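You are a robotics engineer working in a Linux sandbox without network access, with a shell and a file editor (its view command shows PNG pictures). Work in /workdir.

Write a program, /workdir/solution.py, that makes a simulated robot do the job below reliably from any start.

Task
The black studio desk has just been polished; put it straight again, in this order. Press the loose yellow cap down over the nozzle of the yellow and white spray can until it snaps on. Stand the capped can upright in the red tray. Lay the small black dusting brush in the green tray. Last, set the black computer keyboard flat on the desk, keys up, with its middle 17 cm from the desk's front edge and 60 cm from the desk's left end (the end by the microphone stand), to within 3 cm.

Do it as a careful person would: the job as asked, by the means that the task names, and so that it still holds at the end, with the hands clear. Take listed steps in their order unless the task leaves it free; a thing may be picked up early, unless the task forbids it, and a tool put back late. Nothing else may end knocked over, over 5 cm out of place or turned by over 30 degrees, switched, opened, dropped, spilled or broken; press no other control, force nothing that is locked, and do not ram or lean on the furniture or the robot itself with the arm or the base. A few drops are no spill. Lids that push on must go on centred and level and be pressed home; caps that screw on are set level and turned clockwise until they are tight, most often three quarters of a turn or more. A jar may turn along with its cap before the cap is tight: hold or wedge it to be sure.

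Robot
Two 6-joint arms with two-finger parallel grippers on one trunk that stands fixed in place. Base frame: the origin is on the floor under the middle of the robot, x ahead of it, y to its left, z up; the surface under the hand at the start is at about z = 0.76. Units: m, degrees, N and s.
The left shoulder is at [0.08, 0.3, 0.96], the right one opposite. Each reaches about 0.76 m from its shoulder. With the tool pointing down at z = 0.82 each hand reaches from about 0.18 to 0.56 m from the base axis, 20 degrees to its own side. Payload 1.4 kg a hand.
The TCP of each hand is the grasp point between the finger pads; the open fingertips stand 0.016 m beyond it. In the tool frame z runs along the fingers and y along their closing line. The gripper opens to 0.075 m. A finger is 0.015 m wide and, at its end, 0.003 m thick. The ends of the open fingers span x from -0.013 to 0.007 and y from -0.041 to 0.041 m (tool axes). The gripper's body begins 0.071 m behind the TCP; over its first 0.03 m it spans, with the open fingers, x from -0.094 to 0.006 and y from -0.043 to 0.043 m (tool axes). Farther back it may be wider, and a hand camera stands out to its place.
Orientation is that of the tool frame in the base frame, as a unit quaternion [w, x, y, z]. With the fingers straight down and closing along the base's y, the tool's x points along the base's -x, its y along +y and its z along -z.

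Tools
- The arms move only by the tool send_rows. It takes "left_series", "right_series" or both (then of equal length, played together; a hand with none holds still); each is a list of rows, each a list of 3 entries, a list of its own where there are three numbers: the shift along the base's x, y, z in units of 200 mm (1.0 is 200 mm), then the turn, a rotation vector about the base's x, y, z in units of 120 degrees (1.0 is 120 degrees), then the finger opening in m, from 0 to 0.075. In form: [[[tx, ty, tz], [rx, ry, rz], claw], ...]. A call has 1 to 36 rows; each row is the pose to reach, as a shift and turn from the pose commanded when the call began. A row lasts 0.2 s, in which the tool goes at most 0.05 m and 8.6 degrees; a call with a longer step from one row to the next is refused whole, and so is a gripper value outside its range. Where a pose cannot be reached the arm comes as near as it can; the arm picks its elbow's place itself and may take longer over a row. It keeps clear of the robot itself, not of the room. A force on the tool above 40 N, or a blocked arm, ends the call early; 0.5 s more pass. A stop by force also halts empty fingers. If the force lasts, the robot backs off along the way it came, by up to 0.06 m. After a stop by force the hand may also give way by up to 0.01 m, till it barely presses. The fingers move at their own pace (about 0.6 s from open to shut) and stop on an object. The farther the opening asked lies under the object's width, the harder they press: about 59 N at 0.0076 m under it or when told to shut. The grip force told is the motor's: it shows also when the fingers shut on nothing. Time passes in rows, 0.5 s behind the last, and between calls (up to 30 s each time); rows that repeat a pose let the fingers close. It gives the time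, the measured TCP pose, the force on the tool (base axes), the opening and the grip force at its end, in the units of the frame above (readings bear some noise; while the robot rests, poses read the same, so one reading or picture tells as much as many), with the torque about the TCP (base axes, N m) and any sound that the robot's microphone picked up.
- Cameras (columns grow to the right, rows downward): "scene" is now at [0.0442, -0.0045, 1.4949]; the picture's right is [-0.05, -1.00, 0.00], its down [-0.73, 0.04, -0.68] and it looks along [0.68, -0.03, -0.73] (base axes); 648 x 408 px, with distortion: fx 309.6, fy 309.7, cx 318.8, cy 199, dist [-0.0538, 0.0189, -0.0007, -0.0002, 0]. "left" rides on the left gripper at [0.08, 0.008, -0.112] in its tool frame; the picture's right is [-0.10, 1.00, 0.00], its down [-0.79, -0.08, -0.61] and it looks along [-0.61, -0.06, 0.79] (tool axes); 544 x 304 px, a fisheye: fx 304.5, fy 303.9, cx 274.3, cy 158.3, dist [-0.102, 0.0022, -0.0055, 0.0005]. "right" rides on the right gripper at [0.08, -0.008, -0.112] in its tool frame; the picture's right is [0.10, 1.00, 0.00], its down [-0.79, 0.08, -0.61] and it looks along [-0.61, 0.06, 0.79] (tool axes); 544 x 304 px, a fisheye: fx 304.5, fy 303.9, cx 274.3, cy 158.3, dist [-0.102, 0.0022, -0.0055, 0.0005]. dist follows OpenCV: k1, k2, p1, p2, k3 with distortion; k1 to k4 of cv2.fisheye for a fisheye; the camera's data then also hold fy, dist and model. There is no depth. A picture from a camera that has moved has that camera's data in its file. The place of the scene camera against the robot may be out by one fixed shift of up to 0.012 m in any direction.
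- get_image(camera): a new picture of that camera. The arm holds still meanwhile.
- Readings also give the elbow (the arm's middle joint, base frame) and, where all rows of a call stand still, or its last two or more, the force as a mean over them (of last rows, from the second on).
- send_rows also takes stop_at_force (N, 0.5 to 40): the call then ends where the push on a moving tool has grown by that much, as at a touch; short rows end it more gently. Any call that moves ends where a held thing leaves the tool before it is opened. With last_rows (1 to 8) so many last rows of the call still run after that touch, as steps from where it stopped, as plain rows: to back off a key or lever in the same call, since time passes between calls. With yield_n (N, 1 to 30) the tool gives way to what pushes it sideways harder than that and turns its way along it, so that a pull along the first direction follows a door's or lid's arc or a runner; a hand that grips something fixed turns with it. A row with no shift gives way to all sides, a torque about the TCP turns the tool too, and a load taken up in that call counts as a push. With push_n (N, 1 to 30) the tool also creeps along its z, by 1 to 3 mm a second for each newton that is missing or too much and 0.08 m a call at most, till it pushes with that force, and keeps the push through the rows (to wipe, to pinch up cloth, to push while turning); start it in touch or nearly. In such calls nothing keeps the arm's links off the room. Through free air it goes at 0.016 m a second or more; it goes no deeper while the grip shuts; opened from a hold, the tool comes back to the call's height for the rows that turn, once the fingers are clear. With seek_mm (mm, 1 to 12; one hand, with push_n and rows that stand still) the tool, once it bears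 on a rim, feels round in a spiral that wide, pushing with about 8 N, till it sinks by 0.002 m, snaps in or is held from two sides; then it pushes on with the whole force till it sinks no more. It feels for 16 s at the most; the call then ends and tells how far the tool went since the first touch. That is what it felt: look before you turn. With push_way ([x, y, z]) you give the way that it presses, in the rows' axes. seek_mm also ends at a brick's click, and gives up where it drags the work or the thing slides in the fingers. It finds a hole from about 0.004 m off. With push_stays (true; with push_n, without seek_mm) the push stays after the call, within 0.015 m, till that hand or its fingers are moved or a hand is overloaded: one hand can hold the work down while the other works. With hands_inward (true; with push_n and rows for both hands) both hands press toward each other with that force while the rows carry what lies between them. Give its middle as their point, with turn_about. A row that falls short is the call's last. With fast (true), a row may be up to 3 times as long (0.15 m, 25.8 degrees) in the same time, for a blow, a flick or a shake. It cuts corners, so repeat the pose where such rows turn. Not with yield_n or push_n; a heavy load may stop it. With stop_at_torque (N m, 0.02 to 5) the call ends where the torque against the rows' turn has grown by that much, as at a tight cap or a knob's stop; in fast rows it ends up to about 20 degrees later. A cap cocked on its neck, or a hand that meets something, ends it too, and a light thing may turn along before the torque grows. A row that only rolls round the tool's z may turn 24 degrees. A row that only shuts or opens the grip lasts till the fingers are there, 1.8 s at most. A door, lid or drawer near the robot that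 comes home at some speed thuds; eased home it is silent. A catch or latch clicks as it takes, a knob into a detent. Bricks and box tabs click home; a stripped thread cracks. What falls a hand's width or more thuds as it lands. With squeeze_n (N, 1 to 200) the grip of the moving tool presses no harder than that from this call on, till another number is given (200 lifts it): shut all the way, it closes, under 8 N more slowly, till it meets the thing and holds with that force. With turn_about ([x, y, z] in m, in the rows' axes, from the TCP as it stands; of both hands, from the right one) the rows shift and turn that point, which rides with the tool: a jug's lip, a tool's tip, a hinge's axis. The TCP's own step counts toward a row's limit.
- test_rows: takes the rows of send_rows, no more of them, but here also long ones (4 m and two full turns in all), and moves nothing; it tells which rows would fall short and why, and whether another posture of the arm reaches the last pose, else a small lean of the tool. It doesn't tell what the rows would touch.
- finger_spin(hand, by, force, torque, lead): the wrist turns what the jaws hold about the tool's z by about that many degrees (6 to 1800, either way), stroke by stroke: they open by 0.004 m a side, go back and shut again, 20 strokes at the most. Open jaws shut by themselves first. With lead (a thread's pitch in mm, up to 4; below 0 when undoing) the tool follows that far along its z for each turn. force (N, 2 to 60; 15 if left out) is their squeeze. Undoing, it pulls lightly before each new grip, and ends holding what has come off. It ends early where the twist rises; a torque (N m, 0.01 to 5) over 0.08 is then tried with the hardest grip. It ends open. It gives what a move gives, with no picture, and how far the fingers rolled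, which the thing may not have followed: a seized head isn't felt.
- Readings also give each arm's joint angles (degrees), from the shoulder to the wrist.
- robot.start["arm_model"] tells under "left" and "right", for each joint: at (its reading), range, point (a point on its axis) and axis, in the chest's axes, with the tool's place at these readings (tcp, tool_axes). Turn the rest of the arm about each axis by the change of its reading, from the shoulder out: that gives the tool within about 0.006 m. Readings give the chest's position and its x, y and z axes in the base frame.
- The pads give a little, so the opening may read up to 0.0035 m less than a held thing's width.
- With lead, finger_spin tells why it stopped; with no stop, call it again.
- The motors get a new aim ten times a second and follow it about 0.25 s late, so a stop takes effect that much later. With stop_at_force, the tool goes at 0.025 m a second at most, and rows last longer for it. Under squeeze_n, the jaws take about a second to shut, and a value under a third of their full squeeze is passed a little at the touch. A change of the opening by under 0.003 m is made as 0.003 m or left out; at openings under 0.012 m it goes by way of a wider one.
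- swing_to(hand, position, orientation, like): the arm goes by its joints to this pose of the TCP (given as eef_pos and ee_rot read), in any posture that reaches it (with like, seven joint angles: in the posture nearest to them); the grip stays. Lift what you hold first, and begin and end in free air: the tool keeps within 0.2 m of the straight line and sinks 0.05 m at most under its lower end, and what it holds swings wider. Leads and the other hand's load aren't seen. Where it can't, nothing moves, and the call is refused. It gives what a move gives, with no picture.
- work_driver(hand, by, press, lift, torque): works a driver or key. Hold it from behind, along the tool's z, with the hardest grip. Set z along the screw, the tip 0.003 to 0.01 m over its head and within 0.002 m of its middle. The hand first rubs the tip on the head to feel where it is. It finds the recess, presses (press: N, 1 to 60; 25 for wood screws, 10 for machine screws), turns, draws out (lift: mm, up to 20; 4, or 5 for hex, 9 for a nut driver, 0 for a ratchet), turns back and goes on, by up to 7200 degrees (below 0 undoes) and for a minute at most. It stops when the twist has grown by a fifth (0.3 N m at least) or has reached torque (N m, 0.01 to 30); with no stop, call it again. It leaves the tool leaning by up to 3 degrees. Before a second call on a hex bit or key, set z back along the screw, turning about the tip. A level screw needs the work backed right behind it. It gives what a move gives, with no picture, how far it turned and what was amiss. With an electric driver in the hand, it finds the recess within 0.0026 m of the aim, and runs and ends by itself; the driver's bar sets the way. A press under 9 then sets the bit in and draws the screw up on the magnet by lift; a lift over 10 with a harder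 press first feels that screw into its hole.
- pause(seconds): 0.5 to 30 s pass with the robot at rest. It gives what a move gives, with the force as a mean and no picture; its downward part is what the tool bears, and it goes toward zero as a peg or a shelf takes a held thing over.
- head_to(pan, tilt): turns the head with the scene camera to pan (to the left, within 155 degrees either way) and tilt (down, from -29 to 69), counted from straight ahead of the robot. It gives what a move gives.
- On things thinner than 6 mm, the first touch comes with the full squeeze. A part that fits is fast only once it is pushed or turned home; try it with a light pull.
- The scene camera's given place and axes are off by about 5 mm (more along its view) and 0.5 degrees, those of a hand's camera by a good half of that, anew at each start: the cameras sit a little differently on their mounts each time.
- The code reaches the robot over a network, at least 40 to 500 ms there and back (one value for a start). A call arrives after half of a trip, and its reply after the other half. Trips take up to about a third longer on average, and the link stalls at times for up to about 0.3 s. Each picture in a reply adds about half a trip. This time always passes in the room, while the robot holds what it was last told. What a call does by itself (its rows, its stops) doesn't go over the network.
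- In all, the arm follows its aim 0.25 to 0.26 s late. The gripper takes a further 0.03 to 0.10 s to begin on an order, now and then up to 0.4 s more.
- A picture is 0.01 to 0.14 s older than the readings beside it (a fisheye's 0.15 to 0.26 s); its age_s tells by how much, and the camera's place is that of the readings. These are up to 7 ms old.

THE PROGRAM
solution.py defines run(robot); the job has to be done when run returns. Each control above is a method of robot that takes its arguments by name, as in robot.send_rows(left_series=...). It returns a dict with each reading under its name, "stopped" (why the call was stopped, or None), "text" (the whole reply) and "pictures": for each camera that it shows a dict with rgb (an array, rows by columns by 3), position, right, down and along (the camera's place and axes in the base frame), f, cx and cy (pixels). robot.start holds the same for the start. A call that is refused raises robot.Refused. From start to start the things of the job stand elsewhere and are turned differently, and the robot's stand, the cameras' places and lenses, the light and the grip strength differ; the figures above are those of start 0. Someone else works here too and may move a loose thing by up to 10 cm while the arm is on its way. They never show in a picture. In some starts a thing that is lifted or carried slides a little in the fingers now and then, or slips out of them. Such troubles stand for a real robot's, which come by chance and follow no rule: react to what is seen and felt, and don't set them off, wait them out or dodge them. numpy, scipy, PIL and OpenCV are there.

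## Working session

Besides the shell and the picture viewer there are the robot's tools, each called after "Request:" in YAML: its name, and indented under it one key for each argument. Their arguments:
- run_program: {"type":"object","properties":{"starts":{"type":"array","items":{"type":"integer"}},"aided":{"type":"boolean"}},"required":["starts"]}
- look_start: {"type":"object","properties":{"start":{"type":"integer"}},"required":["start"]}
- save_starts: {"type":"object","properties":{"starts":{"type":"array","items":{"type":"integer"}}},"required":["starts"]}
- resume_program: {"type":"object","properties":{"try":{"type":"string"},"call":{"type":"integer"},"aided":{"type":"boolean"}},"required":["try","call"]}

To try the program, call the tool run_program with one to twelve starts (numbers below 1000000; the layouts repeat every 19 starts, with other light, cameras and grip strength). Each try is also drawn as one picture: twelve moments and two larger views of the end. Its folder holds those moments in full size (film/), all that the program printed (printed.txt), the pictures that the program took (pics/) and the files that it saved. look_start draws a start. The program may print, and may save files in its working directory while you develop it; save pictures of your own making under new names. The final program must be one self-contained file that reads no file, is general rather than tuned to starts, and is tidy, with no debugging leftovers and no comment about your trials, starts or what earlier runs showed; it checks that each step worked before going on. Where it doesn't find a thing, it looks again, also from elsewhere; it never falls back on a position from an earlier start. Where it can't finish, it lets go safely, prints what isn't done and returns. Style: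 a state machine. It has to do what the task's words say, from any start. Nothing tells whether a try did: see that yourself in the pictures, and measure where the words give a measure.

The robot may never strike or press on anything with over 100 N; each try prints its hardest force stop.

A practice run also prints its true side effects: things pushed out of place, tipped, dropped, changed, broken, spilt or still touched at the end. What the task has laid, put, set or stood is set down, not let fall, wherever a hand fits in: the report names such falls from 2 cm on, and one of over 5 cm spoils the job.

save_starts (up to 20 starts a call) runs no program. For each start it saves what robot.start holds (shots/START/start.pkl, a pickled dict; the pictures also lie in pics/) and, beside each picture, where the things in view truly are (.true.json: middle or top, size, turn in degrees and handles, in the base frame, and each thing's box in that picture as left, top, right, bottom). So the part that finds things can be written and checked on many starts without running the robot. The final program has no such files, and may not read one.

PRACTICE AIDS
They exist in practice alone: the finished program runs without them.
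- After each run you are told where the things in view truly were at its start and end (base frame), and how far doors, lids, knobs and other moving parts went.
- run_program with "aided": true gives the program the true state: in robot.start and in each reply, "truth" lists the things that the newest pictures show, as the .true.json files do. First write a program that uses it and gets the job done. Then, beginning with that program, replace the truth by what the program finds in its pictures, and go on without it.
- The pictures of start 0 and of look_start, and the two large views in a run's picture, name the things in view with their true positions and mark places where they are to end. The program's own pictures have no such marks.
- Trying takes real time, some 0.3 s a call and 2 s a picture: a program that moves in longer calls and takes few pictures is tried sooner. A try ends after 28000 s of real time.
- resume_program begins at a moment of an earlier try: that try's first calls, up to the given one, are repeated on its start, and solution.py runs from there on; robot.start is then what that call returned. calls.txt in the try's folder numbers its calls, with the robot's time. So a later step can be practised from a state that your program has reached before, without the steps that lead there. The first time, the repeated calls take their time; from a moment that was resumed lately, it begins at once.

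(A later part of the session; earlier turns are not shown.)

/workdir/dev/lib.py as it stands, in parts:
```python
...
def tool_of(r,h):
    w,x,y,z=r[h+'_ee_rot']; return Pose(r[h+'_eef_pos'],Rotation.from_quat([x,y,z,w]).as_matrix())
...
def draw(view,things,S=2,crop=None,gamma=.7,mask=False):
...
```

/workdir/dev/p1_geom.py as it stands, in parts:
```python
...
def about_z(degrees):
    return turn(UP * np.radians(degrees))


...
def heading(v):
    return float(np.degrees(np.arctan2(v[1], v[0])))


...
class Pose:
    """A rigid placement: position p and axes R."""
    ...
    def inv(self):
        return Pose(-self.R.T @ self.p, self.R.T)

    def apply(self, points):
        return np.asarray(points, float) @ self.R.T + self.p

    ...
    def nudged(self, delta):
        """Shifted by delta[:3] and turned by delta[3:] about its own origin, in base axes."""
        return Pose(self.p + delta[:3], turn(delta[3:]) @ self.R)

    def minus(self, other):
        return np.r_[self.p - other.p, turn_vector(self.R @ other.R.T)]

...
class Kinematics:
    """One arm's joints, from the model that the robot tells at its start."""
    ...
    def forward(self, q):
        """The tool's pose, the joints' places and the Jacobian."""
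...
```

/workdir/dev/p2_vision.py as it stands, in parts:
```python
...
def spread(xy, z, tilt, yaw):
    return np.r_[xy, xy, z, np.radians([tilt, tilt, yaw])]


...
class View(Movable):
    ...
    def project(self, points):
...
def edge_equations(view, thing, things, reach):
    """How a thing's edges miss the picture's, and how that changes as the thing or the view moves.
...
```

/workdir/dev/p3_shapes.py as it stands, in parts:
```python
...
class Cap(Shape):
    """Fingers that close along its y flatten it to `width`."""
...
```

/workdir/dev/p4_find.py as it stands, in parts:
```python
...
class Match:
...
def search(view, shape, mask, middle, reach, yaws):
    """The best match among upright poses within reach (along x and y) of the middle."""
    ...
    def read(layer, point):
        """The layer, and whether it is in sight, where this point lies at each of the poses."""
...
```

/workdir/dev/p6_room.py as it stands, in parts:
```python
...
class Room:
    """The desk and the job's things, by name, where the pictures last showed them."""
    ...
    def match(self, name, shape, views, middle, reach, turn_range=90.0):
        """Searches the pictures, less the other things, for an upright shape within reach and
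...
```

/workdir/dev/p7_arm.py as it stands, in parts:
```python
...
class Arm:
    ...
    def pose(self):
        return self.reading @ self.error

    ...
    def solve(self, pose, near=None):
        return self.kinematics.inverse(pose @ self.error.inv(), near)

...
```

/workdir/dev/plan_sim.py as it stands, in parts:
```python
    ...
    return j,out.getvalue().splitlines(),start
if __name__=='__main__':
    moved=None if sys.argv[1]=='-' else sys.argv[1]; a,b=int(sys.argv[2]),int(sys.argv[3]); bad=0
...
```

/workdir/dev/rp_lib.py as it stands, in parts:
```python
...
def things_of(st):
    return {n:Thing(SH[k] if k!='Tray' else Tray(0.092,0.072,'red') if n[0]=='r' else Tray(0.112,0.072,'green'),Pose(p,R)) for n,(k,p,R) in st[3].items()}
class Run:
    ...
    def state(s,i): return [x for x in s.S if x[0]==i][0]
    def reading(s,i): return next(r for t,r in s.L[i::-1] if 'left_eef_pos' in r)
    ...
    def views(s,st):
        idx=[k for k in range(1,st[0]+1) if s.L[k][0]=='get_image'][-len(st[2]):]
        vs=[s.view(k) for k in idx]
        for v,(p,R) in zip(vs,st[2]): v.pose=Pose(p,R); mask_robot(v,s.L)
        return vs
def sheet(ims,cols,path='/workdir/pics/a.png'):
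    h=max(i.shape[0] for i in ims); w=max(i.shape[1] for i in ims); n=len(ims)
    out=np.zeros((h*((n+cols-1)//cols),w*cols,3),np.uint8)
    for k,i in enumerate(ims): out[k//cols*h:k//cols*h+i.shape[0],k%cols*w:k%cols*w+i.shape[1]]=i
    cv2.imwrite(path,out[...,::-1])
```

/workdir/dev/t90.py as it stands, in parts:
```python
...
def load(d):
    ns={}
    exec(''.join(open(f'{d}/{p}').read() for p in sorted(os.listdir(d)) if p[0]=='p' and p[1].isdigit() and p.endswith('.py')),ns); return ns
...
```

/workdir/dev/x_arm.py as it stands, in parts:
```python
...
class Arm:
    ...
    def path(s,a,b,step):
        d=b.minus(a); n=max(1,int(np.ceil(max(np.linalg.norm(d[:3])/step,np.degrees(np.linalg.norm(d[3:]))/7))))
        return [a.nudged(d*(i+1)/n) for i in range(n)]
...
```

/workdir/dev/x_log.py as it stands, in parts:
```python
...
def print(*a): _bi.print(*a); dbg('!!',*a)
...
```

```bash
cd /workdir/dev && cat p2_vision.py
```

```text
# ---------------------------------------------------------------- pictures

class Movable:
    """Something whose pose a fit may change: near `prior`, within `spread` (m and radians).
    If it has a `carrier`, both are given in the carrier's frame."""
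    carrier = None

    def __init__(self, pose, spread):
        self.pose = self.prior = pose
        self.spread = np.array(spread, float)

    def prior_equations(self, slots):
        """How far it is from its prior, and how that changes as the movers in `slots` move."""
        rows = np.zeros((6, 6 * len(slots)))
        if self.carrier is None:
            rows[:, slots[self]] = np.eye(6)
            return rows, self.pose.minus(self.prior)
        carrier, lever = self.carrier.pose, np.eye(6)
        lever[:3, 3:] = np.cross(np.eye(3), self.pose.p - carrier.p).T
        rows[:, slots[self]] = np.kron(np.eye(2), carrier.R.T)
        rows[:, slots[self.carrier]] = -rows[:, slots[self]] @ lever
        return rows, (carrier.inv() @ self.pose).minus(self.prior)


def spread(xy, z, tilt, yaw):
    return np.r_[xy, xy, z, np.radians([tilt, tilt, yaw])]


FIXED = np.zeros(6)


def lens_pose(picture):
    axes = np.array([picture["right"], picture["down"], picture["along"]], float).T
    return Pose(picture["position"], Rotation.from_matrix(axes).as_matrix())


class View(Movable):
    """A picture. Its pose is that of the camera's carrier, on which the lens sits at `mount`;
    `told` is where the robot reads that carrier, and `free` is where the picture is of use."""

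    def __init__(self, picture, mount=Pose()):
        self.mount = mount
        self.told = lens_pose(picture) @ mount.inv()
        super().__init__(self.told, FIXED)
        self.K = np.array([[picture["f"], 0, picture["cx"]],
                           [0, picture.get("fy", picture["f"]), picture["cy"]], [0, 0, 1.0]])
        self.dist = np.array(picture["dist"], float)
        self.fisheye = picture["model"] == "fisheye"
        self.rgb = np.asarray(picture["rgb"])[..., :3].astype(np.float32)
        self.free = np.zeros(self.rgb.shape[:2], np.float32)
        self.free[2:-2, 2:-2] = 1
        if self.fisheye:
            v, u = np.indices(self.free.shape)
            self.free[np.hypot(u - picture["cx"], v - picture["cy"]) > 0.88 * picture["f"]] = 0
        self.layers = {}

    @property
    def lens(self):
        return self.pose @ self.mount

    def project(self, points):
        c, d = self.lens.local(points), self.dist
        if self.fisheye:
            r = np.hypot(c[..., 0], c[..., 1]) + 1e-12
            t = np.minimum(np.arctan2(r, c[..., 2]), 1.35)
            t2 = t * t
            k = t * (1 + t2 * (d[0] + t2 * (d[1] + t2 * (d[2] + t2 * d[3])))) / r
            x, y = c[..., 0] * k, c[..., 1] * k
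        else:
            depth = np.maximum(c[..., 2], np.hypot(c[..., 0], c[..., 1]) / 1.9 + 1e-9)
            a, b = c[..., 0] / depth, c[..., 1] / depth
            r2 = a * a + b * b
            k = 1 + r2 * (d[0] + r2 * (d[1] + r2 * d[4]))
            x = a * k + 2 * d[2] * a * b + d[3] * (r2 + 2 * a * a)
            y = b * k + d[2] * (r2 + 2 * b * b) + 2 * d[3] * a * b
        return np.stack([self.K[0, 0] * x + self.K[0, 2], self.K[1, 1] * y + self.K[1, 2]], -1)

    def layer(self, name):
        """A one-channel picture in which things of one colour are bright."""
        if name not in self.layers:
            self.layers[name] = np.ascontiguousarray(LAYERS[name](*np.moveaxis(self.rgb, -1, 0)), np.float32)
        return self.layers[name]

    def paint_hull(self, mask, points, value, margin):
        """Fills the outline of a convex solid, widened by margin pixels."""
        ring = hull_points(points, self.lens.p)
        if ring is None:
            return
        ring = np.concatenate(np.linspace(ring, np.roll(ring, -1, 0), 6, axis=1))
        outline = [np.round(self.project(ring)).astype(np.int32)]
        cv2.fillPoly(mask, outline, value)
        if margin:
            cv2.polylines(mask, outline, True, value, 2 * margin)


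def ratio(a, b):
    return 255 * a / (b + 25)


def shade(r, g, b):
    """Brightness on a scale on which equal contrasts are equal steps."""
    return 60 * np.log(0.3 * r + 0.59 * g + 0.11 * b + 8)


def colourful(r, g, b):
    most = np.maximum(np.maximum(r, g), b)
    return ratio(most - np.minimum(np.minimum(r, g), b), most)


def busy(r, g, b):
    picture = shade(r, g, b)
    return cv2.GaussianBlur(np.abs(picture - cv2.GaussianBlur(picture, (0, 0), 1.5)), (0, 0), 2)


def rough(r, g, b):
    picture = cv2.GaussianBlur(shade(r, g, b), (0, 0), 0.8)
    return np.hypot(*np.gradient(picture))


def yellow(r, g, b):
    return np.maximum(np.minimum(r, 1.25 * g) * 0.3 + np.minimum(g, r) * 0.7 - b, 0)


def gaps_closed(picture, size):
    return cv2.morphologyEx(cv2.GaussianBlur(picture, (0, 0), 0.8), cv2.MORPH_CLOSE, np.ones(size))


LAYERS = {
    "shade": shade,
    "any": lambda r, g, b: cv2.GaussianBlur(35 * np.log(np.dstack([r, g, b]) + 8), (0, 0), 1.0),
    "colourful": colourful,
    "busy": busy,
    "rough": rough,
    "plain": lambda r, g, b: shade(r, g, b) - 1.5 * np.maximum(colourful(r, g, b) - 60, 0),
    "white": lambda r, g, b: np.minimum(np.minimum(r, g), b),
    "pale": lambda r, g, b: np.minimum(r, g),
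    "yellow": yellow,
    "warm": lambda r, g, b: gaps_closed(60 * np.log((r + 8) / (b + 8)), (1, 9)),
    "sandy": lambda r, g, b: gaps_closed(yellow(r, g, b), (5, 5)),
    "yellowish": lambda r, g, b: ratio(np.maximum(np.minimum(r, g) - b, 0), np.maximum(r, g)),
    "red": lambda r, g, b: ratio(np.maximum(r - np.maximum(g, b), 0), r + 25),
    "green": lambda r, g, b: ratio(np.maximum(g - 0.75 * r - 0.25 * b, 0), g + 25),
}


def sample(image, pixels):
    """Bilinear values of an image at an array of pixel positions; 0 outside it."""
    flat = np.ascontiguousarray(pixels, np.float32).reshape(-1, 2)
    count = len(flat)
    flat = np.concatenate([flat, np.zeros((-count % 1024, 2), np.float32)]).reshape(-1, 1024, 2)
    values = cv2.remap(image, flat, None, cv2.INTER_LINEAR) if count else np.zeros((0, 1024) + image.shape[2:])
    return values.reshape((-1,) + image.shape[2:])[:count].reshape(pixels.shape[:-1] + image.shape[2:])


def hull_points(points, eye):
    """The points of a convex solid that form its outline as seen from eye, in order."""
    ahead = unit(points.mean(0) - eye)
    c = (points - eye) @ turn_onto(UP, ahead)
    if c[:, 2].min() < 1e-3:
        return None
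    return points[cv2.convexHull((1000 * c[:, :2] / c[:, 2:]).astype(np.float32), returnPoints=False)[:, 0]]


# ---------------------------------------------------------------- edges and fitting

class Edge:
    """Points along an edge of a thing. In the named layer it is brighter, by `contrast` or more,
    on the side away from `outward`. It is not sought farther off than `reach`."""

    def __init__(self, points, tangents, outward, layer, contrast, weight=1.0, reach=0.06):
        self.points = points
        self.tangents = np.broadcast_to(tangents, points.shape)
        self.outward = np.broadcast_to(outward, points.shape)
        self.layer, self.contrast, self.weight, self.reach = layer, contrast, weight, reach

    def only(self, keep):
        return Edge(self.points[keep], self.tangents[keep], self.outward[keep],
                    self.layer, self.contrast, self.weight, self.reach)

    def in_picture(self, view, pose):
        """The points in the base frame, their pixels and the outward normals there."""
        world = pose.apply(self.points)
        pixels = view.project(world)
        along = unit(view.project(world + 1e-4 * self.tangents @ pose.R.T) - pixels)
        normal = along[:, ::-1] * [1, -1]
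        out = view.project(world + 1e-4 * self.outward @ pose.R.T) - pixels
        return world, pixels, normal * np.where((normal * out).sum(1) < 0, -1, 1)[:, None]


def line_edge(a, b, outward, *style, step=0.004, **more):
    a, b = np.array(a, float), np.array(b, float)
    count = max(2, int(np.linalg.norm(b - a) / step))
    return Edge(a + ((np.arange(count) + 0.5) / count)[:, None] * (b - a), unit(b - a), outward, *style, **more)


def arc_edge(radius, z, eye, outward, *style, half=62, **more):
    """The part of a ring round the z axis that faces the eye."""
    angle = np.radians(heading(eye) + np.linspace(-half, half, 17))
    c, s = np.cos(angle), np.sin(angle)
    return Edge(np.c_[radius * c, radius * s, np.full_like(c, z)], np.c_[-s, c, 0 * c], outward, *style, **more)


def outline_edge(solid, eye, *style, count=80, **more):
    ring = hull_points(solid, eye)
    if ring is None:
        return Edge(np.zeros((0, 3)), UP, UP, *style, **more)
    ring = np.vstack([ring, ring[:1]])
    length = np.r_[0, np.cumsum(np.linalg.norm(np.diff(unit(ring - eye), axis=0), axis=1))]
    at = (np.arange(count) + 0.5) / count * length[-1]
    i = np.searchsorted(length, at) - 1
    part = (at - length[i]) / (length[i + 1] - length[i])
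    points = ring[i] + part[:, None] * (ring[i + 1] - ring[i])
    return Edge(points, unit(ring[i + 1] - ring[i]), unit(points - solid.mean(0)), *style, **more)


def unhidden(edge, box, eye):
    """The part of an edge that a box does not hide from the eye."""
    rays = edge.points[:, None] + np.linspace(0.002, 0.05, 17)[:, None] * unit(eye - edge.points)[:, None]
    return edge.only(~((rays > box.min(0)) & (rays < box.max(0))).all(2).any(1))


class Thing(Movable):
    """A shape at a pose, found with some `merit`. After a fit, `seen` holds for each view the
    shares of its edges that were in sight and that lay on edges of the picture."""

    def __init__(self, shape, pose, merit=1.0):
        super().__init__(pose, FIXED)
        self.shape, self.merit = shape, merit
        self.seen = {}

    def support(self, view):
        return self.seen.get(view, (0.0, 0.0))[1]

    def in_sight(self, view):
        return self.seen.get(view, (0.0, 0.0))[0]


def sight_mask(view, thing, things):
    """Where in the picture neither the robot, nor a nearer thing, nor one of its colour hides this thing."""
    mask, eye = view.free.copy(), view.lens.p
    for other in things:
        if other is not thing and thing.pose.p[2] < other.pose.p[2] + 0.1:
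            above = other.pose.p[2] > thing.pose.p[2] + 0.01 or other.shape.height > 3 * thing.shape.height
            margin = other.shape.reach + thing.shape.reach if above else 0.0
            alike = thing.shape.is_round and other.shape.is_round and abs(thing.pose.p[2] - other.pose.p[2]) < 0.1
            for part in other.shape.parts:
                part = other.pose.apply(part)
                nearer = np.hypot(*(part.mean(0) - eye)[:2]) < np.hypot(*(thing.pose.p - eye)[:2]) + min(margin, 0.1)
                if nearer or alike:
                    view.paint_hull(mask, part, 0, 2)
    return mask


def falls(inside, outside):
    """By how much a layer falls from inside to outside; in a layer of colours, by how much it differs."""
    return inside - outside if inside.ndim == 2 else np.linalg.norm(inside - outside, axis=2)


def best_shift(view, shape, pose, mask, shifts):
    """The shift of a pose at which the shape's edges lie best on the picture's, the shorter
    the better. Returns about how many of their points do so, and the shifted pose."""
    merit = -400 * np.linalg.norm(shifts, axis=1)
    for edge in shape.edges(pose.local(view.lens.p)):
        world, _, normal = edge.in_picture(view, pose)
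        pixels = view.project(world + shifts[:, None])
        fall = falls(*(sample(view.layer(edge.layer), pixels + side * normal) for side in (-2, 2)))
        fits = np.where(sample(mask, pixels) > 0.99, np.clip(fall / (5 * edge.contrast), 0, 1), 0.4)
        merit += edge.weight * fits.sum(1)
    return merit.max(), pose.shifted(shifts[merit.argmax()])


def match_edge(view, pose, edge, mask, reach):
    """Seeks each point's edge within reach pixels along its normal."""
    world, pixels, normal = edge.in_picture(view, pose)
    steps = np.arange(-reach - 1.5, reach + 1.75, 0.5)
    line = pixels[:, None] + steps[None, :, None] * normal[:, None]
    values, clear = sample(view.layer(edge.layer), line), sample(mask, line) > 0.99
    fall, clear = falls(values[:, :-4], values[:, 4:]), clear[:, :-4] & clear[:, 4:]
    peak = (fall[:, 1:-1] >= fall[:, :-2]) & (fall[:, 1:-1] > fall[:, 2:]) & clear[:, 1:-1]
    places = steps[3:-3]
    merit = peak * np.sqrt(np.maximum(fall[:, 1:-1], 0)) * np.exp(-0.5 * (places / (1.2 * reach)) ** 2)
    best, rows = merit.argmax(1), np.arange(len(world))
    before, top, after = fall[rows, best], fall[rows, best + 1], fall[rows, best + 2]
    offset = places[best] + 0.25 * (before - after) / np.minimum(before - 2 * top + after, -1e-6)
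    visible = clear[:, clear.shape[1] // 2]
    found = visible & (merit[rows, best] > 0) & (top > edge.contrast)
    strength = np.clip(top / (2.5 * edge.contrast), 0, 1) * found
    return world, pixels, normal, np.where(found, offset, 0.0), strength, visible


def edge_equations(view, thing, things, reach):
    """How a thing's edges miss the picture's, and how that changes as the thing or the view moves.
    Edges are sought within reach m."""
    mask, found, total, in_sight, on_edge = sight_mask(view, thing, things), [], 1e-9, 0, 0
    scale = view.K[0, 0] / np.linalg.norm(thing.pose.apply(thing.shape.high * UP) - view.lens.p)
    for edge in thing.shape.edges(thing.pose.local(view.lens.p)):
        if not len(edge.points):
            continue
        span = int(np.clip(round(min(reach, edge.reach) * scale), 2, 45))
        world, pixels, normal, offset, strength, visible = match_edge(view, thing.pose, edge, mask, span)
        total, in_sight = total + len(world), in_sight + visible.sum()
        on_edge += ((strength > 0) & (np.abs(offset) < max(1.25, 0.001 * scale))).sum()
        slope = ((view.project(world[:, None] + 1e-4 * np.eye(3)) - pixels[:, None]) * normal[:, None]).sum(2) / 1e-4
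        found.append(np.c_[slope, np.cross(world - thing.pose.p, slope), -slope, np.cross(slope, world - view.pose.p),
                           offset, strength * edge.weight, np.full(len(world), span)])
    thing.seen[view] = (in_sight / total, on_edge / max(in_sight, 1))
    return np.concatenate(found or [np.zeros((0, 15))])


def fit(views, things, scenery=(), reaches=(0.016, 0.011, 0.007, 0.004, 0.002, 0.001, 0.001)):
    """Moves the free poses of views and things until the things' edges lie on the pictures'.
    The scenery only hides them."""
    movers = list(views) + list(things)
    slot = {m: slice(6 * i, 6 * i + 6) for i, m in enumerate(movers)}
    spreads = np.concatenate([m.spread for m in movers])
    free = spreads > 0
    for reach in reaches:
        table = [np.zeros((0, len(spreads) + 3))]
        for view, thing in itertools.product(views, things):
            equations = edge_equations(view, thing, [*things, *scenery], reach)
            rows = np.zeros((len(equations), len(spreads) + 3))
            rows[:, slot[thing]], rows[:, slot[view]], rows[:, -3:] = np.split(equations, [6, 12], axis=1)
            table.append(rows)
        table = np.concatenate(table)
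        rows, (offsets, weights, pixels) = table[:, :-3][:, free], table[:, -3:].T
        ties, away = (np.concatenate(parts)[free] for parts in zip(*(m.prior_equations(slot) for m in movers)))
        ties, away, step = ties[:, free] / spreads[free, None], away / spreads[free], np.zeros(free.sum())
        for width in (1.0, 0.5, 0.3, 0.25, 0.25):
            w = weights / (0.7 + 0.25 * pixels) ** 2 / (1 + ((offsets - rows @ step) / (width * pixels)) ** 2) ** 1.5
            step = np.linalg.solve(rows.T @ (rows * w[:, None]) + ties.T @ ties, rows.T @ (w * offsets) - ties.T @ away)
        delta = np.zeros(len(spreads))
        delta[free] = step
        for m in movers:
            m.pose = m.pose.nudged(delta[slot[m]])
```

```bash
cd /workdir/dev && cat > t119.py <<'E'
from rp_lib import *
R=Run('049_start17'); ims=[]
for i in (135,147):
    st=R.state(i); T=things_of(st); vs=R.views(st); th=[t for n,t in T.items() if n not in('desk','keyboard')]
    c=vs[0].project(T['desk'].pose.apply([0.2,-1.0,0.06])); x0=int(c[0]-108); y0=int(c[1]-60)
    ims.append(draw(vs[0],th,S=3,crop=(x0,y0,x0+216,y0+121),mask=True)); ims.append(draw(vs[1],th,S=1.2,mask=True))
sheet(ims,2)
E
python t119.py; grep -n "class Brush" -A95 p3_shapes.py
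```

```text
180:class Brush(Shape):
181-    """Its x runs along its length; `roll` is its turn about that from standing on its tufts."""
182-    is_black = True
183-    enough = 0.55
184-    near = 0.26  # from within this distance, the outline of its stock shows
185-    play = np.r_[0.003, 0.002, 0.003, np.radians([1.0, 3.0, 1.0])]
186-
187-    def __init__(self, roll):
188-        ball = lathe([(0.005 * np.cos(a), 0.005 * np.sin(a)) for a in np.radians(np.arange(-90, 91, 22.5))], 16)
189-        stock = np.vstack([corner + ball for corner in block((-0.045, 0.045), (-0.0087, 0.0087), (0.018, 0.029))])
190-        tufts = block((-0.045, 0.045), (-0.0094, 0.0094), (0.0005, 0.013))
191-        self.roll, rolled = roll, turn([np.radians(roll), 0, 0])
192-        _, self.width, self.height = np.abs(rolled @ [0.1, 0.028, 0.034])
193-        self.stock, self.tufts = ((part - 0.017 * UP) @ rolled.T + self.height / 2 * UP for part in (stock, tufts))
194-        super().__init__(block((-0.05, 0.05), (-self.width / 2, self.width / 2), (0, self.height)))
195-
196-    def stock_outline(self, eye):
197-        return outline_edge(self.stock, eye, "any", 2.5, count=100, reach=0.003)
198-
199-    def edges(self, eye):
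200-        tufts = unhidden(outline_edge(self.tufts, eye, "sandy", 4, count=50, reach=0.004), self.stock, eye)
201-        stock = unhidden(self.stock_outline(eye), self.tufts, eye)
202-        return [tufts, stock] if np.linalg.norm(eye) < self.near else [tufts]
203-
204-
205-FALLEN_BRUSHES = {roll: Brush(roll) for roll in (90, -90, 180)}
206-
207-
208-class UprightBrush(Brush):
209-    """Its even back is lighter than its flanks and its shadow."""
210-    step, yaw_step, enough = 0.002, 4.0, 0.7
211-    back = (0.049, 0.013, 0.034)
212-
213-    def __init__(self):
214-        super().__init__(0)
215-        self.spine = lattice(np.linspace(-0.038, 0.038, 7), 0, self.height)
216-        self.marks = [Mark("colourful", 85, 60, self.spine[::3]), Mark("shade", 310, 290, self.spine[::3]),
217-                      Mark("rough", 3.0, 1.5, self.spine)]
218-
219-    def marks_from(self, eye):
220-        marks = list(self.marks)
221-        for points, out in sides(*self.back):
222-            contrast = (4, 26) if eye @ out > 0.25 * eye[2] else (0, 8)
223-            parts = np.array_split(points, 2 if out[1] else 1)
224-            marks += [Mark("plain", *contrast, part, 0.006 * out) for part in parts]
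225-        return marks
226-
227-    def edges(self, eye):
228-        """From afar or from the side, its back; near by and end on, the outline of its stock,
229-        the shine along its end and the tufts below."""
230-        if np.linalg.norm(eye) > self.near or abs(eye[0]) < abs(eye[1]) + 0.06:
231-            from_above = eye[2] > 0.8 * np.hypot(*eye[:2])
232-            return rectangle_edges(*self.back, 0.004, "plain", 3, step=0.003, reach=0.004) if from_above else []
233-        end = np.array([np.sign(eye[0]), 1, 1])
234-
235-        def piece(a, b, outward, *style):
236-            return line_edge(a * end, b * end, outward * end, *style, step=0.0007, reach=0.003)
237-
238-        edges = [self.stock_outline(eye),
239-                 piece((0.0488, -0.008, 0.0322), (0.0488, 0.008, 0.0322), (1, 0, -1), "shade", 4)]
240-        if eye[2] < 2.4 * (abs(eye[0]) - 0.045):
241-            edges.append(piece((0.045, -0.007, 0.0007), (0.045, 0.007, 0.0007), -UP, "warm", 2.5))
242-            edges += [piece((0.045, y, 0.002), (0.045, y, 0.006), (0, y, 0), "warm", 2.5) for y in (-0.0094, 0.0094)]
243-        return edges
244-
245-
246-class LaidBrush(UprightBrush):
247-    """The brush in the green tray, whose floor it hides from end to end."""
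248-    sure = 0.72
249-
250-    def __init__(self):
251-        super().__init__()
252-        self.marks += [Mark("green", 35, 15, point[None]) for point in self.spine]
253-
254-
255-class Tufts(Shape):
256-    """What shows from afar of a brush that has fallen on its side or on its back: a sandy bar."""
257-    is_black = True
258-    yaw_step, enough = 4.0, 0.3
259-    width, height = 0.015, 0.028
260-
261-    def __init__(self):
262-        super().__init__(block((-0.045, 0.045), (-self.width / 2, self.width / 2), (0, self.height)))
263-        self.bar = block((-0.045, 0.045), (-self.width / 2, self.width / 2), (0.014, self.height))
264-        self.marks = [Mark("sandy", 9, 22, lattice(np.linspace(0.005, 0.035, 4) * end, 0.01 * side, 0.022),
265-                           (0, 0.02 * side, 0)) for end in (-1, 1) for side in (-1, 1)]
266-        self.marks += [Mark("sandy", 9, 22, lattice(0.05 * end, (-0.002, 0.002), 0.022), (0.026 * end, 0, 0))
267-                       for end in (-1, 1)]
268-
269-    def edges(self, eye):
270-        return [outline_edge(self.bar, eye, "sandy", 4, count=50)]
271-
272-
273-class Keyboard(Shape):
274-    """Its y runs along its length; `plate` is the height of its body, `height` that of its keys."""
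275-    is_black = True
```

View /workdir/pics/a.png

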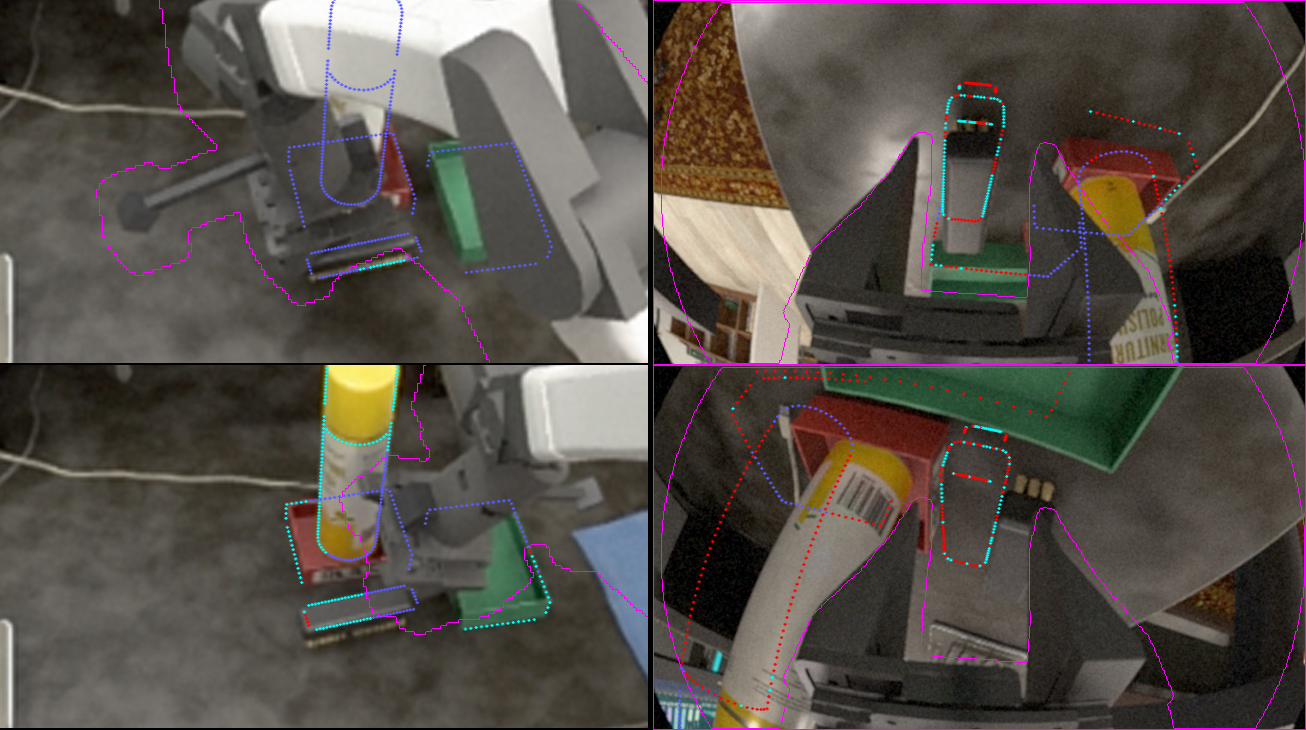

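```bash
cd /workdir/dev && cat > t120.py <<'E'
from rp_lib import *
import re,sys
out=[]
for d in sorted(glob.glob('/workdir/runs/04[4-9]_start*')):
    if not os.path.exists(d+'/state.pkl'): continue
    R=Run(d.split('/')[-1]) if len(glob.glob(d+'*'))==1 else None
    if R is None:
        R=Run.__new__(Run); R.d=d; R.L=pickle.load(open(d+'/log.pkl','rb')); R.S=pickle.load(open(d+'/state.pkl','rb'))
    st0=R.L[0][1]; K=Kinematics(st0['arm_model']['right'],np.array(st0['chest position']))
    txt={int(m[0]):m[1] for m in re.findall(r' L (\d+) err (.*)',open(d+'/log.txt').read())}
    rows=[]
    for st in R.S:
        if st[1]!='look': continue
        rd=R.reading(st[0]); told=tool_of(rd,'right'); true=Pose(*st[2][1]); q=np.array(rd['right_joint angles'])[K.keep]
        rows.append((st[0],told.p,told.R,true.p,true.R,q,K.forward(q)[2],txt.get(st[0],'')))
    out.append((d.split('/')[-1],rows))
pickle.dump(out,open('looks_err.pkl','wb')); print(len(out))
E
grep -n "^import" lib.py | head -3; sed -i '1a import os' t120.py; time python t120.py
cat > t121.py <<'E'
from lib import *
D=pickle.load(open('looks_err.pkl','rb')); res=[]
for name,rows in D:
    if name=='049_start17': continue
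    for a,b in zip(rows,rows[1:]):
        ta,Ta,tb,Tb=Pose(a[1],a[2]),Pose(a[3],a[4]),Pose(b[1],b[2]),Pose(b[3],b[4])
        if np.abs(a[5]-b[5]).max()<15 or '!' in b[7]: continue
        e=ta.inv()@Ta; da=Ta.minus(ta)
        preds={'tool':tb@e,'base':tb.nudged(da)}
        dq=np.linalg.solve(a[6].T@a[6]+1e-6*np.eye(6),a[6].T@da); preds['joint']=tb.nudged(b[6]@dq)
        un=lambda q:Pose([-0.044,0,0])@Pose(R=about_z(q[5]*S))@Pose([0.044,0,0])
        for S in (1,-1):
            u=lambda q:Pose(R=about_z(q[5]*S)); preds['roll%d'%S]=tb@u(b[5]).inv()@u(a[5])@e@u(a[5]).inv()@u(b[5])
        w=lambda t:Pose(t.p,about_z(heading(t.p-[0.06,-0.3,0])))
        preds['polar']=tb.nudged(np.kron(np.eye(2),w(tb).R@w(ta).R.T)@da)
        res.append((abs(a[5][5]-b[5][5])+abs(a[5][4]-b[5][4]),{k:(np.linalg.norm(p.apply([0,0,0.06])-Tb.apply([0,0,0.06]))*1000,np.degrees(np.linalg.norm(p.minus(Tb)[3:]))) for k,p in preds.items()}))
for lo,hi in ((0,20),(20,50),(50,90),(90,400)):
    r=[x for k,x in res if lo<=k<hi]; print(lo,hi,len(r))
    for k in r[0]:
        v=np.array([x[k] for x in r]); print('   ',k,'mm',np.percentile(v[:,0],[50,90,100]).round(1),'deg',np.percentile(v[:,1],[50,90,100]).round(1))
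E
python t121.py
```

```text
1:import pickle, json, glob, os, sys
37
0 20 187
    tool mm [ 3.3  8.8 13.8] deg [0.7 1.3 2.4]
    base mm [ 3.7  8.5 14.4] deg [1.2 2.2 3.3]
    joint mm [ 4.9 11.7 22.7] deg [0.8 1.3 2.2]
    roll1 mm [ 3.3  8.7 13.6] deg [0.8 1.3 2.2]
    roll-1 mm [ 3.3  8.8 13.9] deg [0.8 1.4 2.6]
    polar mm [ 3.5  8.1 13.2] deg [0.9 1.7 2.8]
20 50 54
    tool mm [ 3.3  6.5 10.6] deg [0.9 1.5 3.1]
    base mm [ 3.4  7.  10.2] deg [0.9 1.6 2.3]
    joint mm [ 6.6 11.6 19.3] deg [0.8 1.5 1.8]
    roll1 mm [3.6 6.2 8.8] deg [0.7 1.5 2. ]
    roll-1 mm [ 3.8  7.7 12.6] deg [1.4 3.1 4.6]
    polar mm [3.3 6.7 9.2] deg [0.7 1.3 2.1]
50 90 19
    tool mm [ 4.6  8.8 12.7] deg [1.2 3.  3.9]
    base mm [ 3.4  8.7 12.3] deg [1.1 2.  3.5]
    joint mm [ 6.3 12.7 14.6] deg [1.1 2.  2.6]
    roll1 mm [ 5.1  9.2 10.1] deg [1.  1.8 2.7]
    roll-1 mm [ 5.7 12.5 15.7] deg [1.9 4.7 6.4]
    polar mm [ 4.   8.5 11.4] deg [1.  1.7 3.2]
90 400 47
    tool mm [ 6.4 10.6 13.8] deg [1.7 3.6 5. ]
    base mm [ 7.4 11.8 17.2] deg [2.  3.9 7. ]
    joint mm [ 7.8 14.3 21.5] deg [1.6 4.4 7.4]
    roll1 mm [ 7.1 11.3 28.7] deg [1.5 4.5 7. ]
    roll-1 mm [ 7.6 16.  31.5] deg [2.6 6.3 7.5]
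    polar mm [ 8.2 11.5 18. ] deg [2.  4.4 7.2]
real	0m3.301s
user	0m1.371s
sys	0m1.489s
```

```bash
cd /workdir/dev && sed -n 32,49p lib.py; sed -n 1,16p lib.py; cat > t122.py <<'E'
from rp_lib import *
import re,os
def runs(pat):
    for d in sorted(glob.glob('/workdir/runs/'+pat)):
        if not os.path.exists(d+'/state.pkl'): continue
        R=Run.__new__(Run); R.d=d; R.name=d.split('/')[-1]; R.L=pickle.load(open(d+'/log.pkl','rb')); R.S=pickle.load(open(d+'/state.pkl','rb'))
        R.info={}; state=None; k=0
        for l in open(d+'/log.txt'):
            if l.startswith('=='): state=l.split()[1]; k=0
            m=re.match(r' +L (\d+) err (.*)',l)
            if m:
                h=re.search(r'(can|cap|bru)\S? \[[^\]]*\] \S+ tilt',l); R.info[int(m[1])]=(state,k,{'bru':'brush'}.get(h[1],h[1]) if h else None,l); k+=1
        yield R
def restore(R,st):
    room=Room(); room.things=things_of(st); vs=R.views(st)
    vs[0].prior=vs[0].pose; vs[0].spread=spread(0.002,0.002,0.15,0.15); vs[1].prior=vs[1].pose; vs[1].spread=spread(0.004,0.003,1.2,1.2)
    held=R.info[st[0]][2]
    if held=='cap' and type(room['cap'].shape) is Cap: room['cap'].shape=Cap(Cap.pinched)
    return room,vs,held
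if __name__=='__main__':
    out=[]
    for R in runs('04[6-9]_start*'):
        for st in R.S:
            room,vs,held=restore(R,st)
            row=[]
            for v in vs:
                for n in room.small: edge_equations(v,room[n],list(room.things.values()),0.001)
                row.append({n:room[n].seen[v] for n in room.small if n!=held})
            out.append((R.name,st[0],R.info[st[0]][:3],row))
    pickle.dump(out,open('agree.pkl','wb')); print(len(out))
E
time OMP_NUM_THREADS=1 python t122.py; ls -d /workdir/runs/04[6-9]*|wc -l; cat > t123.py <<'E'
import pickle,numpy as np,collections
D=pickle.load(open('agree.pkl','rb')); G=collections.defaultdict(list)
for name,i,info,(sc,h) in D:
    w=sum(a for a,b in h.values()); g=sum(a*b for a,b in h.values())
    G[info[0]].append((g/max(w,1e-9),w,name,i,{n:tuple(np.round(x,2).tolist()) for n,x in h.items() if x[0]>0.05}))
for s,r in G.items():
    rr=sorted([x for x in r if x[1]>0.25],key=lambda x:x[0])
    print(s,len(r),'blind',len(r)-len(rr),np.percentile([x[0] for x in rr],[0,2,5,20,50]).round(2) if rr else '')
    for x in rr:
        if x[0]<0.72 and x[2]!='049_start17': print('      %.2f %.2f'%x[:2],*x[2:])
E
python t123.py | cut -c1-200 | head -70
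```

```text
    return im
def pr(d): return np.r_[d[:3]*1000,np.degrees(d[3:])].round(1)
def mask_hand(v):
    for s in finger_solids(v.reading[v.name+'_grip_width'])+[PALM]:
        v.paint_hull(v.free,v.pose.apply(s),0,5)
def tr(T,n):
    c=[t for t in T if t['name']==n and 'centre' in t]
    return c[0] if c else None
def true_things(T):
    out={}
    d=tr(T,'studio desk')
    if d:
        fx,ly=d['centre'][0]-.41,d['centre'][1]+1.4275
        out['corner']=on_desk(fx,ly); out['red']=on_desk(fx+.23,ly-1.035,-90); out['green']=on_desk(fx+.18,ly-1.155,0)
    for k,n in dict(can='furniture polish can',brush='dusting brush',keyboard='computer keyboard',cap='lid').items():
        t=tr(T,n)
        if t: out[k]=on_desk(*t['centre'][:2],t.get('yaw',0))
    return out
import pickle, json, glob, os, sys
for f in ('p1_geom.py','p2_vision.py','p3_shapes.py','p4_find.py','p5_body.py','p6_room.py'):
    f=os.path.join('/workdir/dev',f)
    if os.path.exists(f): exec(compile(open(f).read(),f,'exec'))
from mont import mont
np.set_printoptions(precision=4, suppress=True, linewidth=200)
def tool_of(r,h):
    w,x,y,z=r[h+'_ee_rot']; return Pose(r[h+'_eef_pos'],Rotation.from_quat([x,y,z,w]).as_matrix())
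def load_views(path):
    L=pickle.load(open(path,'rb')); out={}; last=None
    for i,(t,r) in enumerate(L):
        if 'left_eef_pos' in r: last=r
        for c,p in (r.get('pictures') or {}).items():
            v=View(p,Pose() if c=='scene' else tool_of(L[0][1],c).inv()@lens_pose(L[0][1]['pictures'][c])); v.name=c; v.reading=last; v.tag=t; v.truth=r.get('truth')
            out[(i,c) if i==0 else i]=v
    return out,L
792
30
survey 30 blind 0 [0.84 0.84 0.84 0.89 0.95]
fetch_can 136 blind 30 [0.79 0.88 0.9  0.97 0.99]
put_down 31 blind 1 [0.84 0.85 0.86 0.91 0.94]
take_cap 124 blind 0 [0.84 0.86 0.9  0.95 0.98]
bring_cap 58 blind 1 [0.79 0.81 0.83 0.89 0.92]
seat_cap 58 blind 0 [0.77 0.79 0.83 0.91 0.95]
press_cap 29 blind 0 [0.79 0.81 0.84 0.91 0.93]
lift_can 50 blind 6 [0.82 0.83 0.83 0.91 0.98]
stand_can 63 blind 63 
take_brush 139 blind 0 [0.23 0.31 0.35 0.83 0.9 ]
      0.33 2.27 046_start93 136 {'can': (0.17, 0.04), 'red tray': (0.54, 0.09), 'green tray': (0.56, 0.29), 'brush': (1.0, 0.54)}
      0.43 1.77 049_start100 143 {'can': (0.07, 0.9), 'red tray': (0.23, 0.08), 'green tray': (0.47, 0.26), 'brush': (1.0, 0.56)}
      0.49 1.83 049_start5 147 {'can': (0.07, 0.82), 'red tray': (0.21, 0.27), 'green tray': (0.55, 0.06), 'brush': (1.0, 0.74)}
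      0.49 1.90 049_start4 134 {'can': (0.22, 1.0), 'red tray': (0.38, 1.0), 'green tray': (0.45, 0.35), 'brush': (0.85, 0.2)}
      0.52 2.33 046_start93 141 {'can': (0.23, 0.41), 'red tray': (0.52, 0.7), 'green tray': (0.58, 0.24), 'brush': (1.0, 0.61)}
      0.61 2.21 048_start111 139 {'can': (0.23, 1.0), 'red tray': (0.16, 0.5), 'green tray': (0.84, 0.98), 'brush': (0.98, 0.23)}
      0.64 2.60 046_start95 130 {'can': (0.11, 1.0), 'red tray': (0.49, 0.88), 'green tray': (1.0, 0.99), 'brush': (1.0, 0.13)}
      0.67 2.43 047_start87 305 {'can': (0.3, 1.0), 'red tray': (0.45, 0.86), 'green tray': (0.69, 0.93), 'brush': (1.0, 0.3)}
lay_brush 67 blind 0 [0.79 0.8  0.82 0.87 0.93]
inspect_cap 1 blind 0 [0.84 0.84 0.84 0.84 0.84]
take_can 6 blind 0 [0.95 0.95 0.95 0.96 0.98]
real	0m43.111s
user	0m42.241s
sys	0m0.684s
```

```bash
cd /workdir/dev && ls /workdir/runs/*/state.pkl | cut -d/ -f4 | cut -c1-3 | uniq -c | tr '\n' ' '; sed -i "s/runs('04\[6-9\]_start\*')/runs('0[34]*_start*')/" t122.py; time OMP_NUM_THREADS=1 python t122.py; cat > t123.py <<'E'
import pickle,numpy as np,collections
D=pickle.load(open('agree.pkl','rb')); A=[];B=[]
for name,i,info,(sc,h) in D:
    w=sum(a for a,b in h.values()); g=sum(a*b for a,b in h.values()); a=(g+.4)/(w+.4); A.append(a)
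    if a<0.79 and name!='049_start17': print('%.2f'%a,name,i,info[0],info[1],' '.join('%s %.1f/%.1f'%(n[:3],*x) for n,x in h.items() if x[0]>0.05))
    if info[0]=='take_brush' and a>0.79 and 'brush' in h: B.append(h['brush'][1])
print(len(A),np.percentile(B,[0,1,2,5,10,50]).round(2))
E
python t123.py | cut -c1-150 | head -60
```

```text
      1 010       1 011       1 012       4 013       4 018       6 021       8 023       8 027       2 029       3 030       2 031       3 032      12 033      12 034       5 035       4 036       3 037       3 038      12 039       2 040       2 042       4 043       3 044       4 045      12 046       2 047      12 048       4 049 2498
0.67 033_start55 126 take_brush 0 can 0.3/0.8 red 0.2/0.8 gre 0.8/1.0 bru 0.8/0.1
0.68 033_start57 126 take_brush 0 can 0.1/0.9 red 0.5/0.8 gre 1.0/1.0 bru 1.0/0.1
0.71 033_start61 136 take_brush 0 can 0.2/1.0 red 0.4/0.9 gre 0.3/1.0 bru 1.0/0.4
0.79 033_start61 143 take_brush 2 can 0.2/1.0 red 0.4/1.0 gre 0.2/1.0 bru 1.0/0.6
0.36 033_start62 129 take_brush 0 can 0.1/1.0 red 0.2/0.3 gre 0.5/0.2 bru 1.0/0.1
0.63 033_start62 141 take_brush 0 red 0.1/0.5 gre 0.3/0.3 bru 1.0/0.6
0.62 033_start62 146 take_brush 1 red 0.1/0.4 gre 0.4/0.3 bru 1.0/0.6
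0.79 033_start62 149 take_brush 2 gre 0.3/0.3 bru 1.0/0.8
0.60 033_start62 153 take_brush 3 red 0.1/0.0 gre 0.5/0.3
0.69 033_start63 70 bring_cap 0 can 0.5/0.9 gre 0.7/1.0 bru 1.0/0.3
0.66 033_start64 56 take_cap 0 can 0.2/0.8 cap 1.0/0.9 red 0.6/0.1 gre 0.1/0.0
0.50 033_start64 74 bring_cap 0 can 0.4/0.3 red 0.3/0.9 gre 0.5/0.0 bru 0.1/0.4
0.66 033_start73 128 take_brush 0 can 0.2/1.0 red 0.1/1.0 gre 0.9/1.0 bru 1.0/0.1
0.75 033_start73 140 take_brush 0 red 0.5/0.8 gre 1.0/0.8 bru 1.0/0.6
0.45 034_start64 344 put_down 0 can 0.1/1.0 red 0.4/0.9 gre 1.0/0.0
0.78 034_start69 72 take_cap 3 red 0.5/0.6 bru 0.2/0.9
0.70 034_start70 154 seat_cap 3 can 0.3/0.2 red 0.1/0.8
0.77 034_start72 85 seat_cap 1 can 0.6/0.9 red 0.4/0.2 gre 0.4/1.0
0.77 034_start72 104 lift_can 0 red 0.4/0.4 gre 0.4/1.0
0.61 034_start72 135 take_brush 0 red 0.1/0.0 gre 0.7/1.0 bru 1.0/0.3
0.74 034_start74 133 take_brush 0 can 0.2/0.3 red 0.5/1.0 gre 0.6/0.4 bru 1.0/0.8
0.72 034_start76 134 take_brush 0 can 0.1/0.9 red 0.5/1.0 gre 1.0/1.0 bru 1.0/0.2
0.76 034_start76 175 take_brush 0 can 0.2/1.0 red 0.4/0.9 gre 0.4/1.0 bru 0.9/0.4
0.71 034_start76 192 take_brush 0 can 0.2/1.0 red 0.2/0.7 gre 0.4/0.9 bru 1.0/0.5
0.67 034_start76 219 take_brush 0 red 0.3/0.9 gre 0.4/0.7 bru 1.0/0.5
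0.68 034_start76 274 take_brush 0 can 0.2/1.0 red 0.3/0.9 gre 0.6/0.6 bru 1.0/0.5
0.65 034_start76 279 take_brush 1 can 0.1/1.0 red 0.3/0.9 gre 0.6/0.3 bru 1.0/0.6
0.67 034_start76 283 take_brush 2 can 0.1/1.0 red 0.2/0.8 gre 0.5/0.4 bru 0.9/0.6
0.60 035_start64 144 take_brush 0 red 0.5/0.8 gre 1.0/0.9 bru 1.0/0.1
0.59 035_start69 140 take_brush 0 can 0.3/1.0 red 0.4/0.6 gre 0.7/1.0 bru 1.0/0.0
0.64 035_start75 135 take_brush 0 can 0.1/0.5 red 0.5/0.9 gre 0.7/0.8 bru 1.0/0.3
0.78 036_start14 97 take_brush 0 can 0.5/0.9 red 0.8/1.0 gre 0.1/0.7 bru 0.6/0.2
0.77 036_start14 119 survey 2 can 0.6/1.0 cap 0.9/1.0 red 1.0/0.7 gre 0.3/1.0 bru 0.9/0.3
0.71 036_start14 124 take_brush 0 can 0.4/0.7 red 0.8/1.0 gre 0.2/0.5 bru 0.5/0.1
0.78 036_start14 146 survey 2 can 0.5/1.0 cap 0.8/1.0 red 1.0/0.7 gre 0.3/1.0 bru 0.9/0.4
0.76 036_start14 151 take_brush 0 can 0.3/0.9 cap 1.0/1.0 red 0.6/1.0 bru 1.0/0.3
0.69 037_start1 85 take_brush 0 can 0.3/0.9 cap 0.5/1.0 red 0.4/0.9 gre 0.7/0.9 bru 1.0/0.1
0.78 038_start1 118 take_brush 0 red 0.6/0.8 gre 0.4/1.0 bru 0.8/0.5
0.78 038_start1 145 take_brush 0 red 0.6/0.9 gre 0.6/0.9 bru 0.6/0.4
0.78 038_start1 215 take_brush 0 can 0.1/1.0 cap 1.0/1.0 red 0.6/1.0 gre 0.6/1.0 bru 1.0/0.2
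0.58 038_start1 242 take_brush 0 can 0.2/0.4 bru 1.0/0.4
0.65 038_start1 246 take_brush 1 bru 1.0/0.5
0.77 038_start12 108 take_brush 0 can 0.4/0.8 cap 0.3/0.7 red 0.6/0.9 gre 0.9/1.0 bru 1.0/0.4
0.76 038_start12 153 take_brush 0 can 0.2/0.6 cap 0.6/0.9 red 0.7/0.9 gre 0.8/1.0 bru 1.0/0.3
0.76 038_start14 110 survey 2 can 0.5/1.0 cap 0.9/1.0 red 1.0/0.8 gre 0.3/1.0 bru 0.9/0.2
0.60 038_start14 142 take_brush 0 can 0.3/0.9 cap 0.4/1.0 red 0.2/0.9 gre 0.9/0.4 bru 1.0/0.3
0.66 039_start78 135 take_brush 0 red 0.2/0.4 gre 0.7/0.7 bru 1.0/0.5
0.61 039_start80 135 take_brush 0 can 0.2/1.0 red 0.4/1.0 gre 0.5/0.7 bru 1.0/0.2
0.59 039_start81 138 take_brush 0 can 0.1/0.7 red 0.2/0.0 gre 0.6/0.0 bru 1.0/0.9
0.71 039_start84 90 take_cap 0 cap 1.0/0.6
0.67 039_start84 95 take_cap 1 cap 1.0/0.5
0.76 039_start84 98 take_cap 2 cap 1.0/0.7
0.35 039_start84 126 seat_cap 0 can 0.4/0.4 red 0.4/0.0 gre 0.6/0.1
0.78 039_start86 31 fetch_can 3 cap 0.5/1.0 red 0.4/0.0 gre 0.4/1.0
0.67 040_start0 57 survey 0 can 0.4/0.9 cap 1.0/0.2 red 0.6/0.9 gre 0.6/0.7
0.61 040_start0 60 survey 1 can 0.4/0.8 cap 1.0/0.3 red 0.1/0.2 gre 0.4/0.9
0.55 040_start0 63 survey 2 can 0.4/0.7 cap 0.8/0.1 gre 0.3/0.9
0.75 040_start0 75 survey 0 can 0.5/0.9 cap 1.0/0.4 red 0.6/0.9 gre 0.6/0.9
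0.66 040_start0 79 survey 1 can 0.5/0.9 cap 1.0/0.2 red 0.2/1.0 gre 0.4/0.9
0.62 040_start0 91 survey 0 can 0.3/0.9 cap 1.0/0.1 red 0.8/1.0 gre 0.7/0.6
real	2m18.972s
user	2m14.616s
sys	0m2.919s
```

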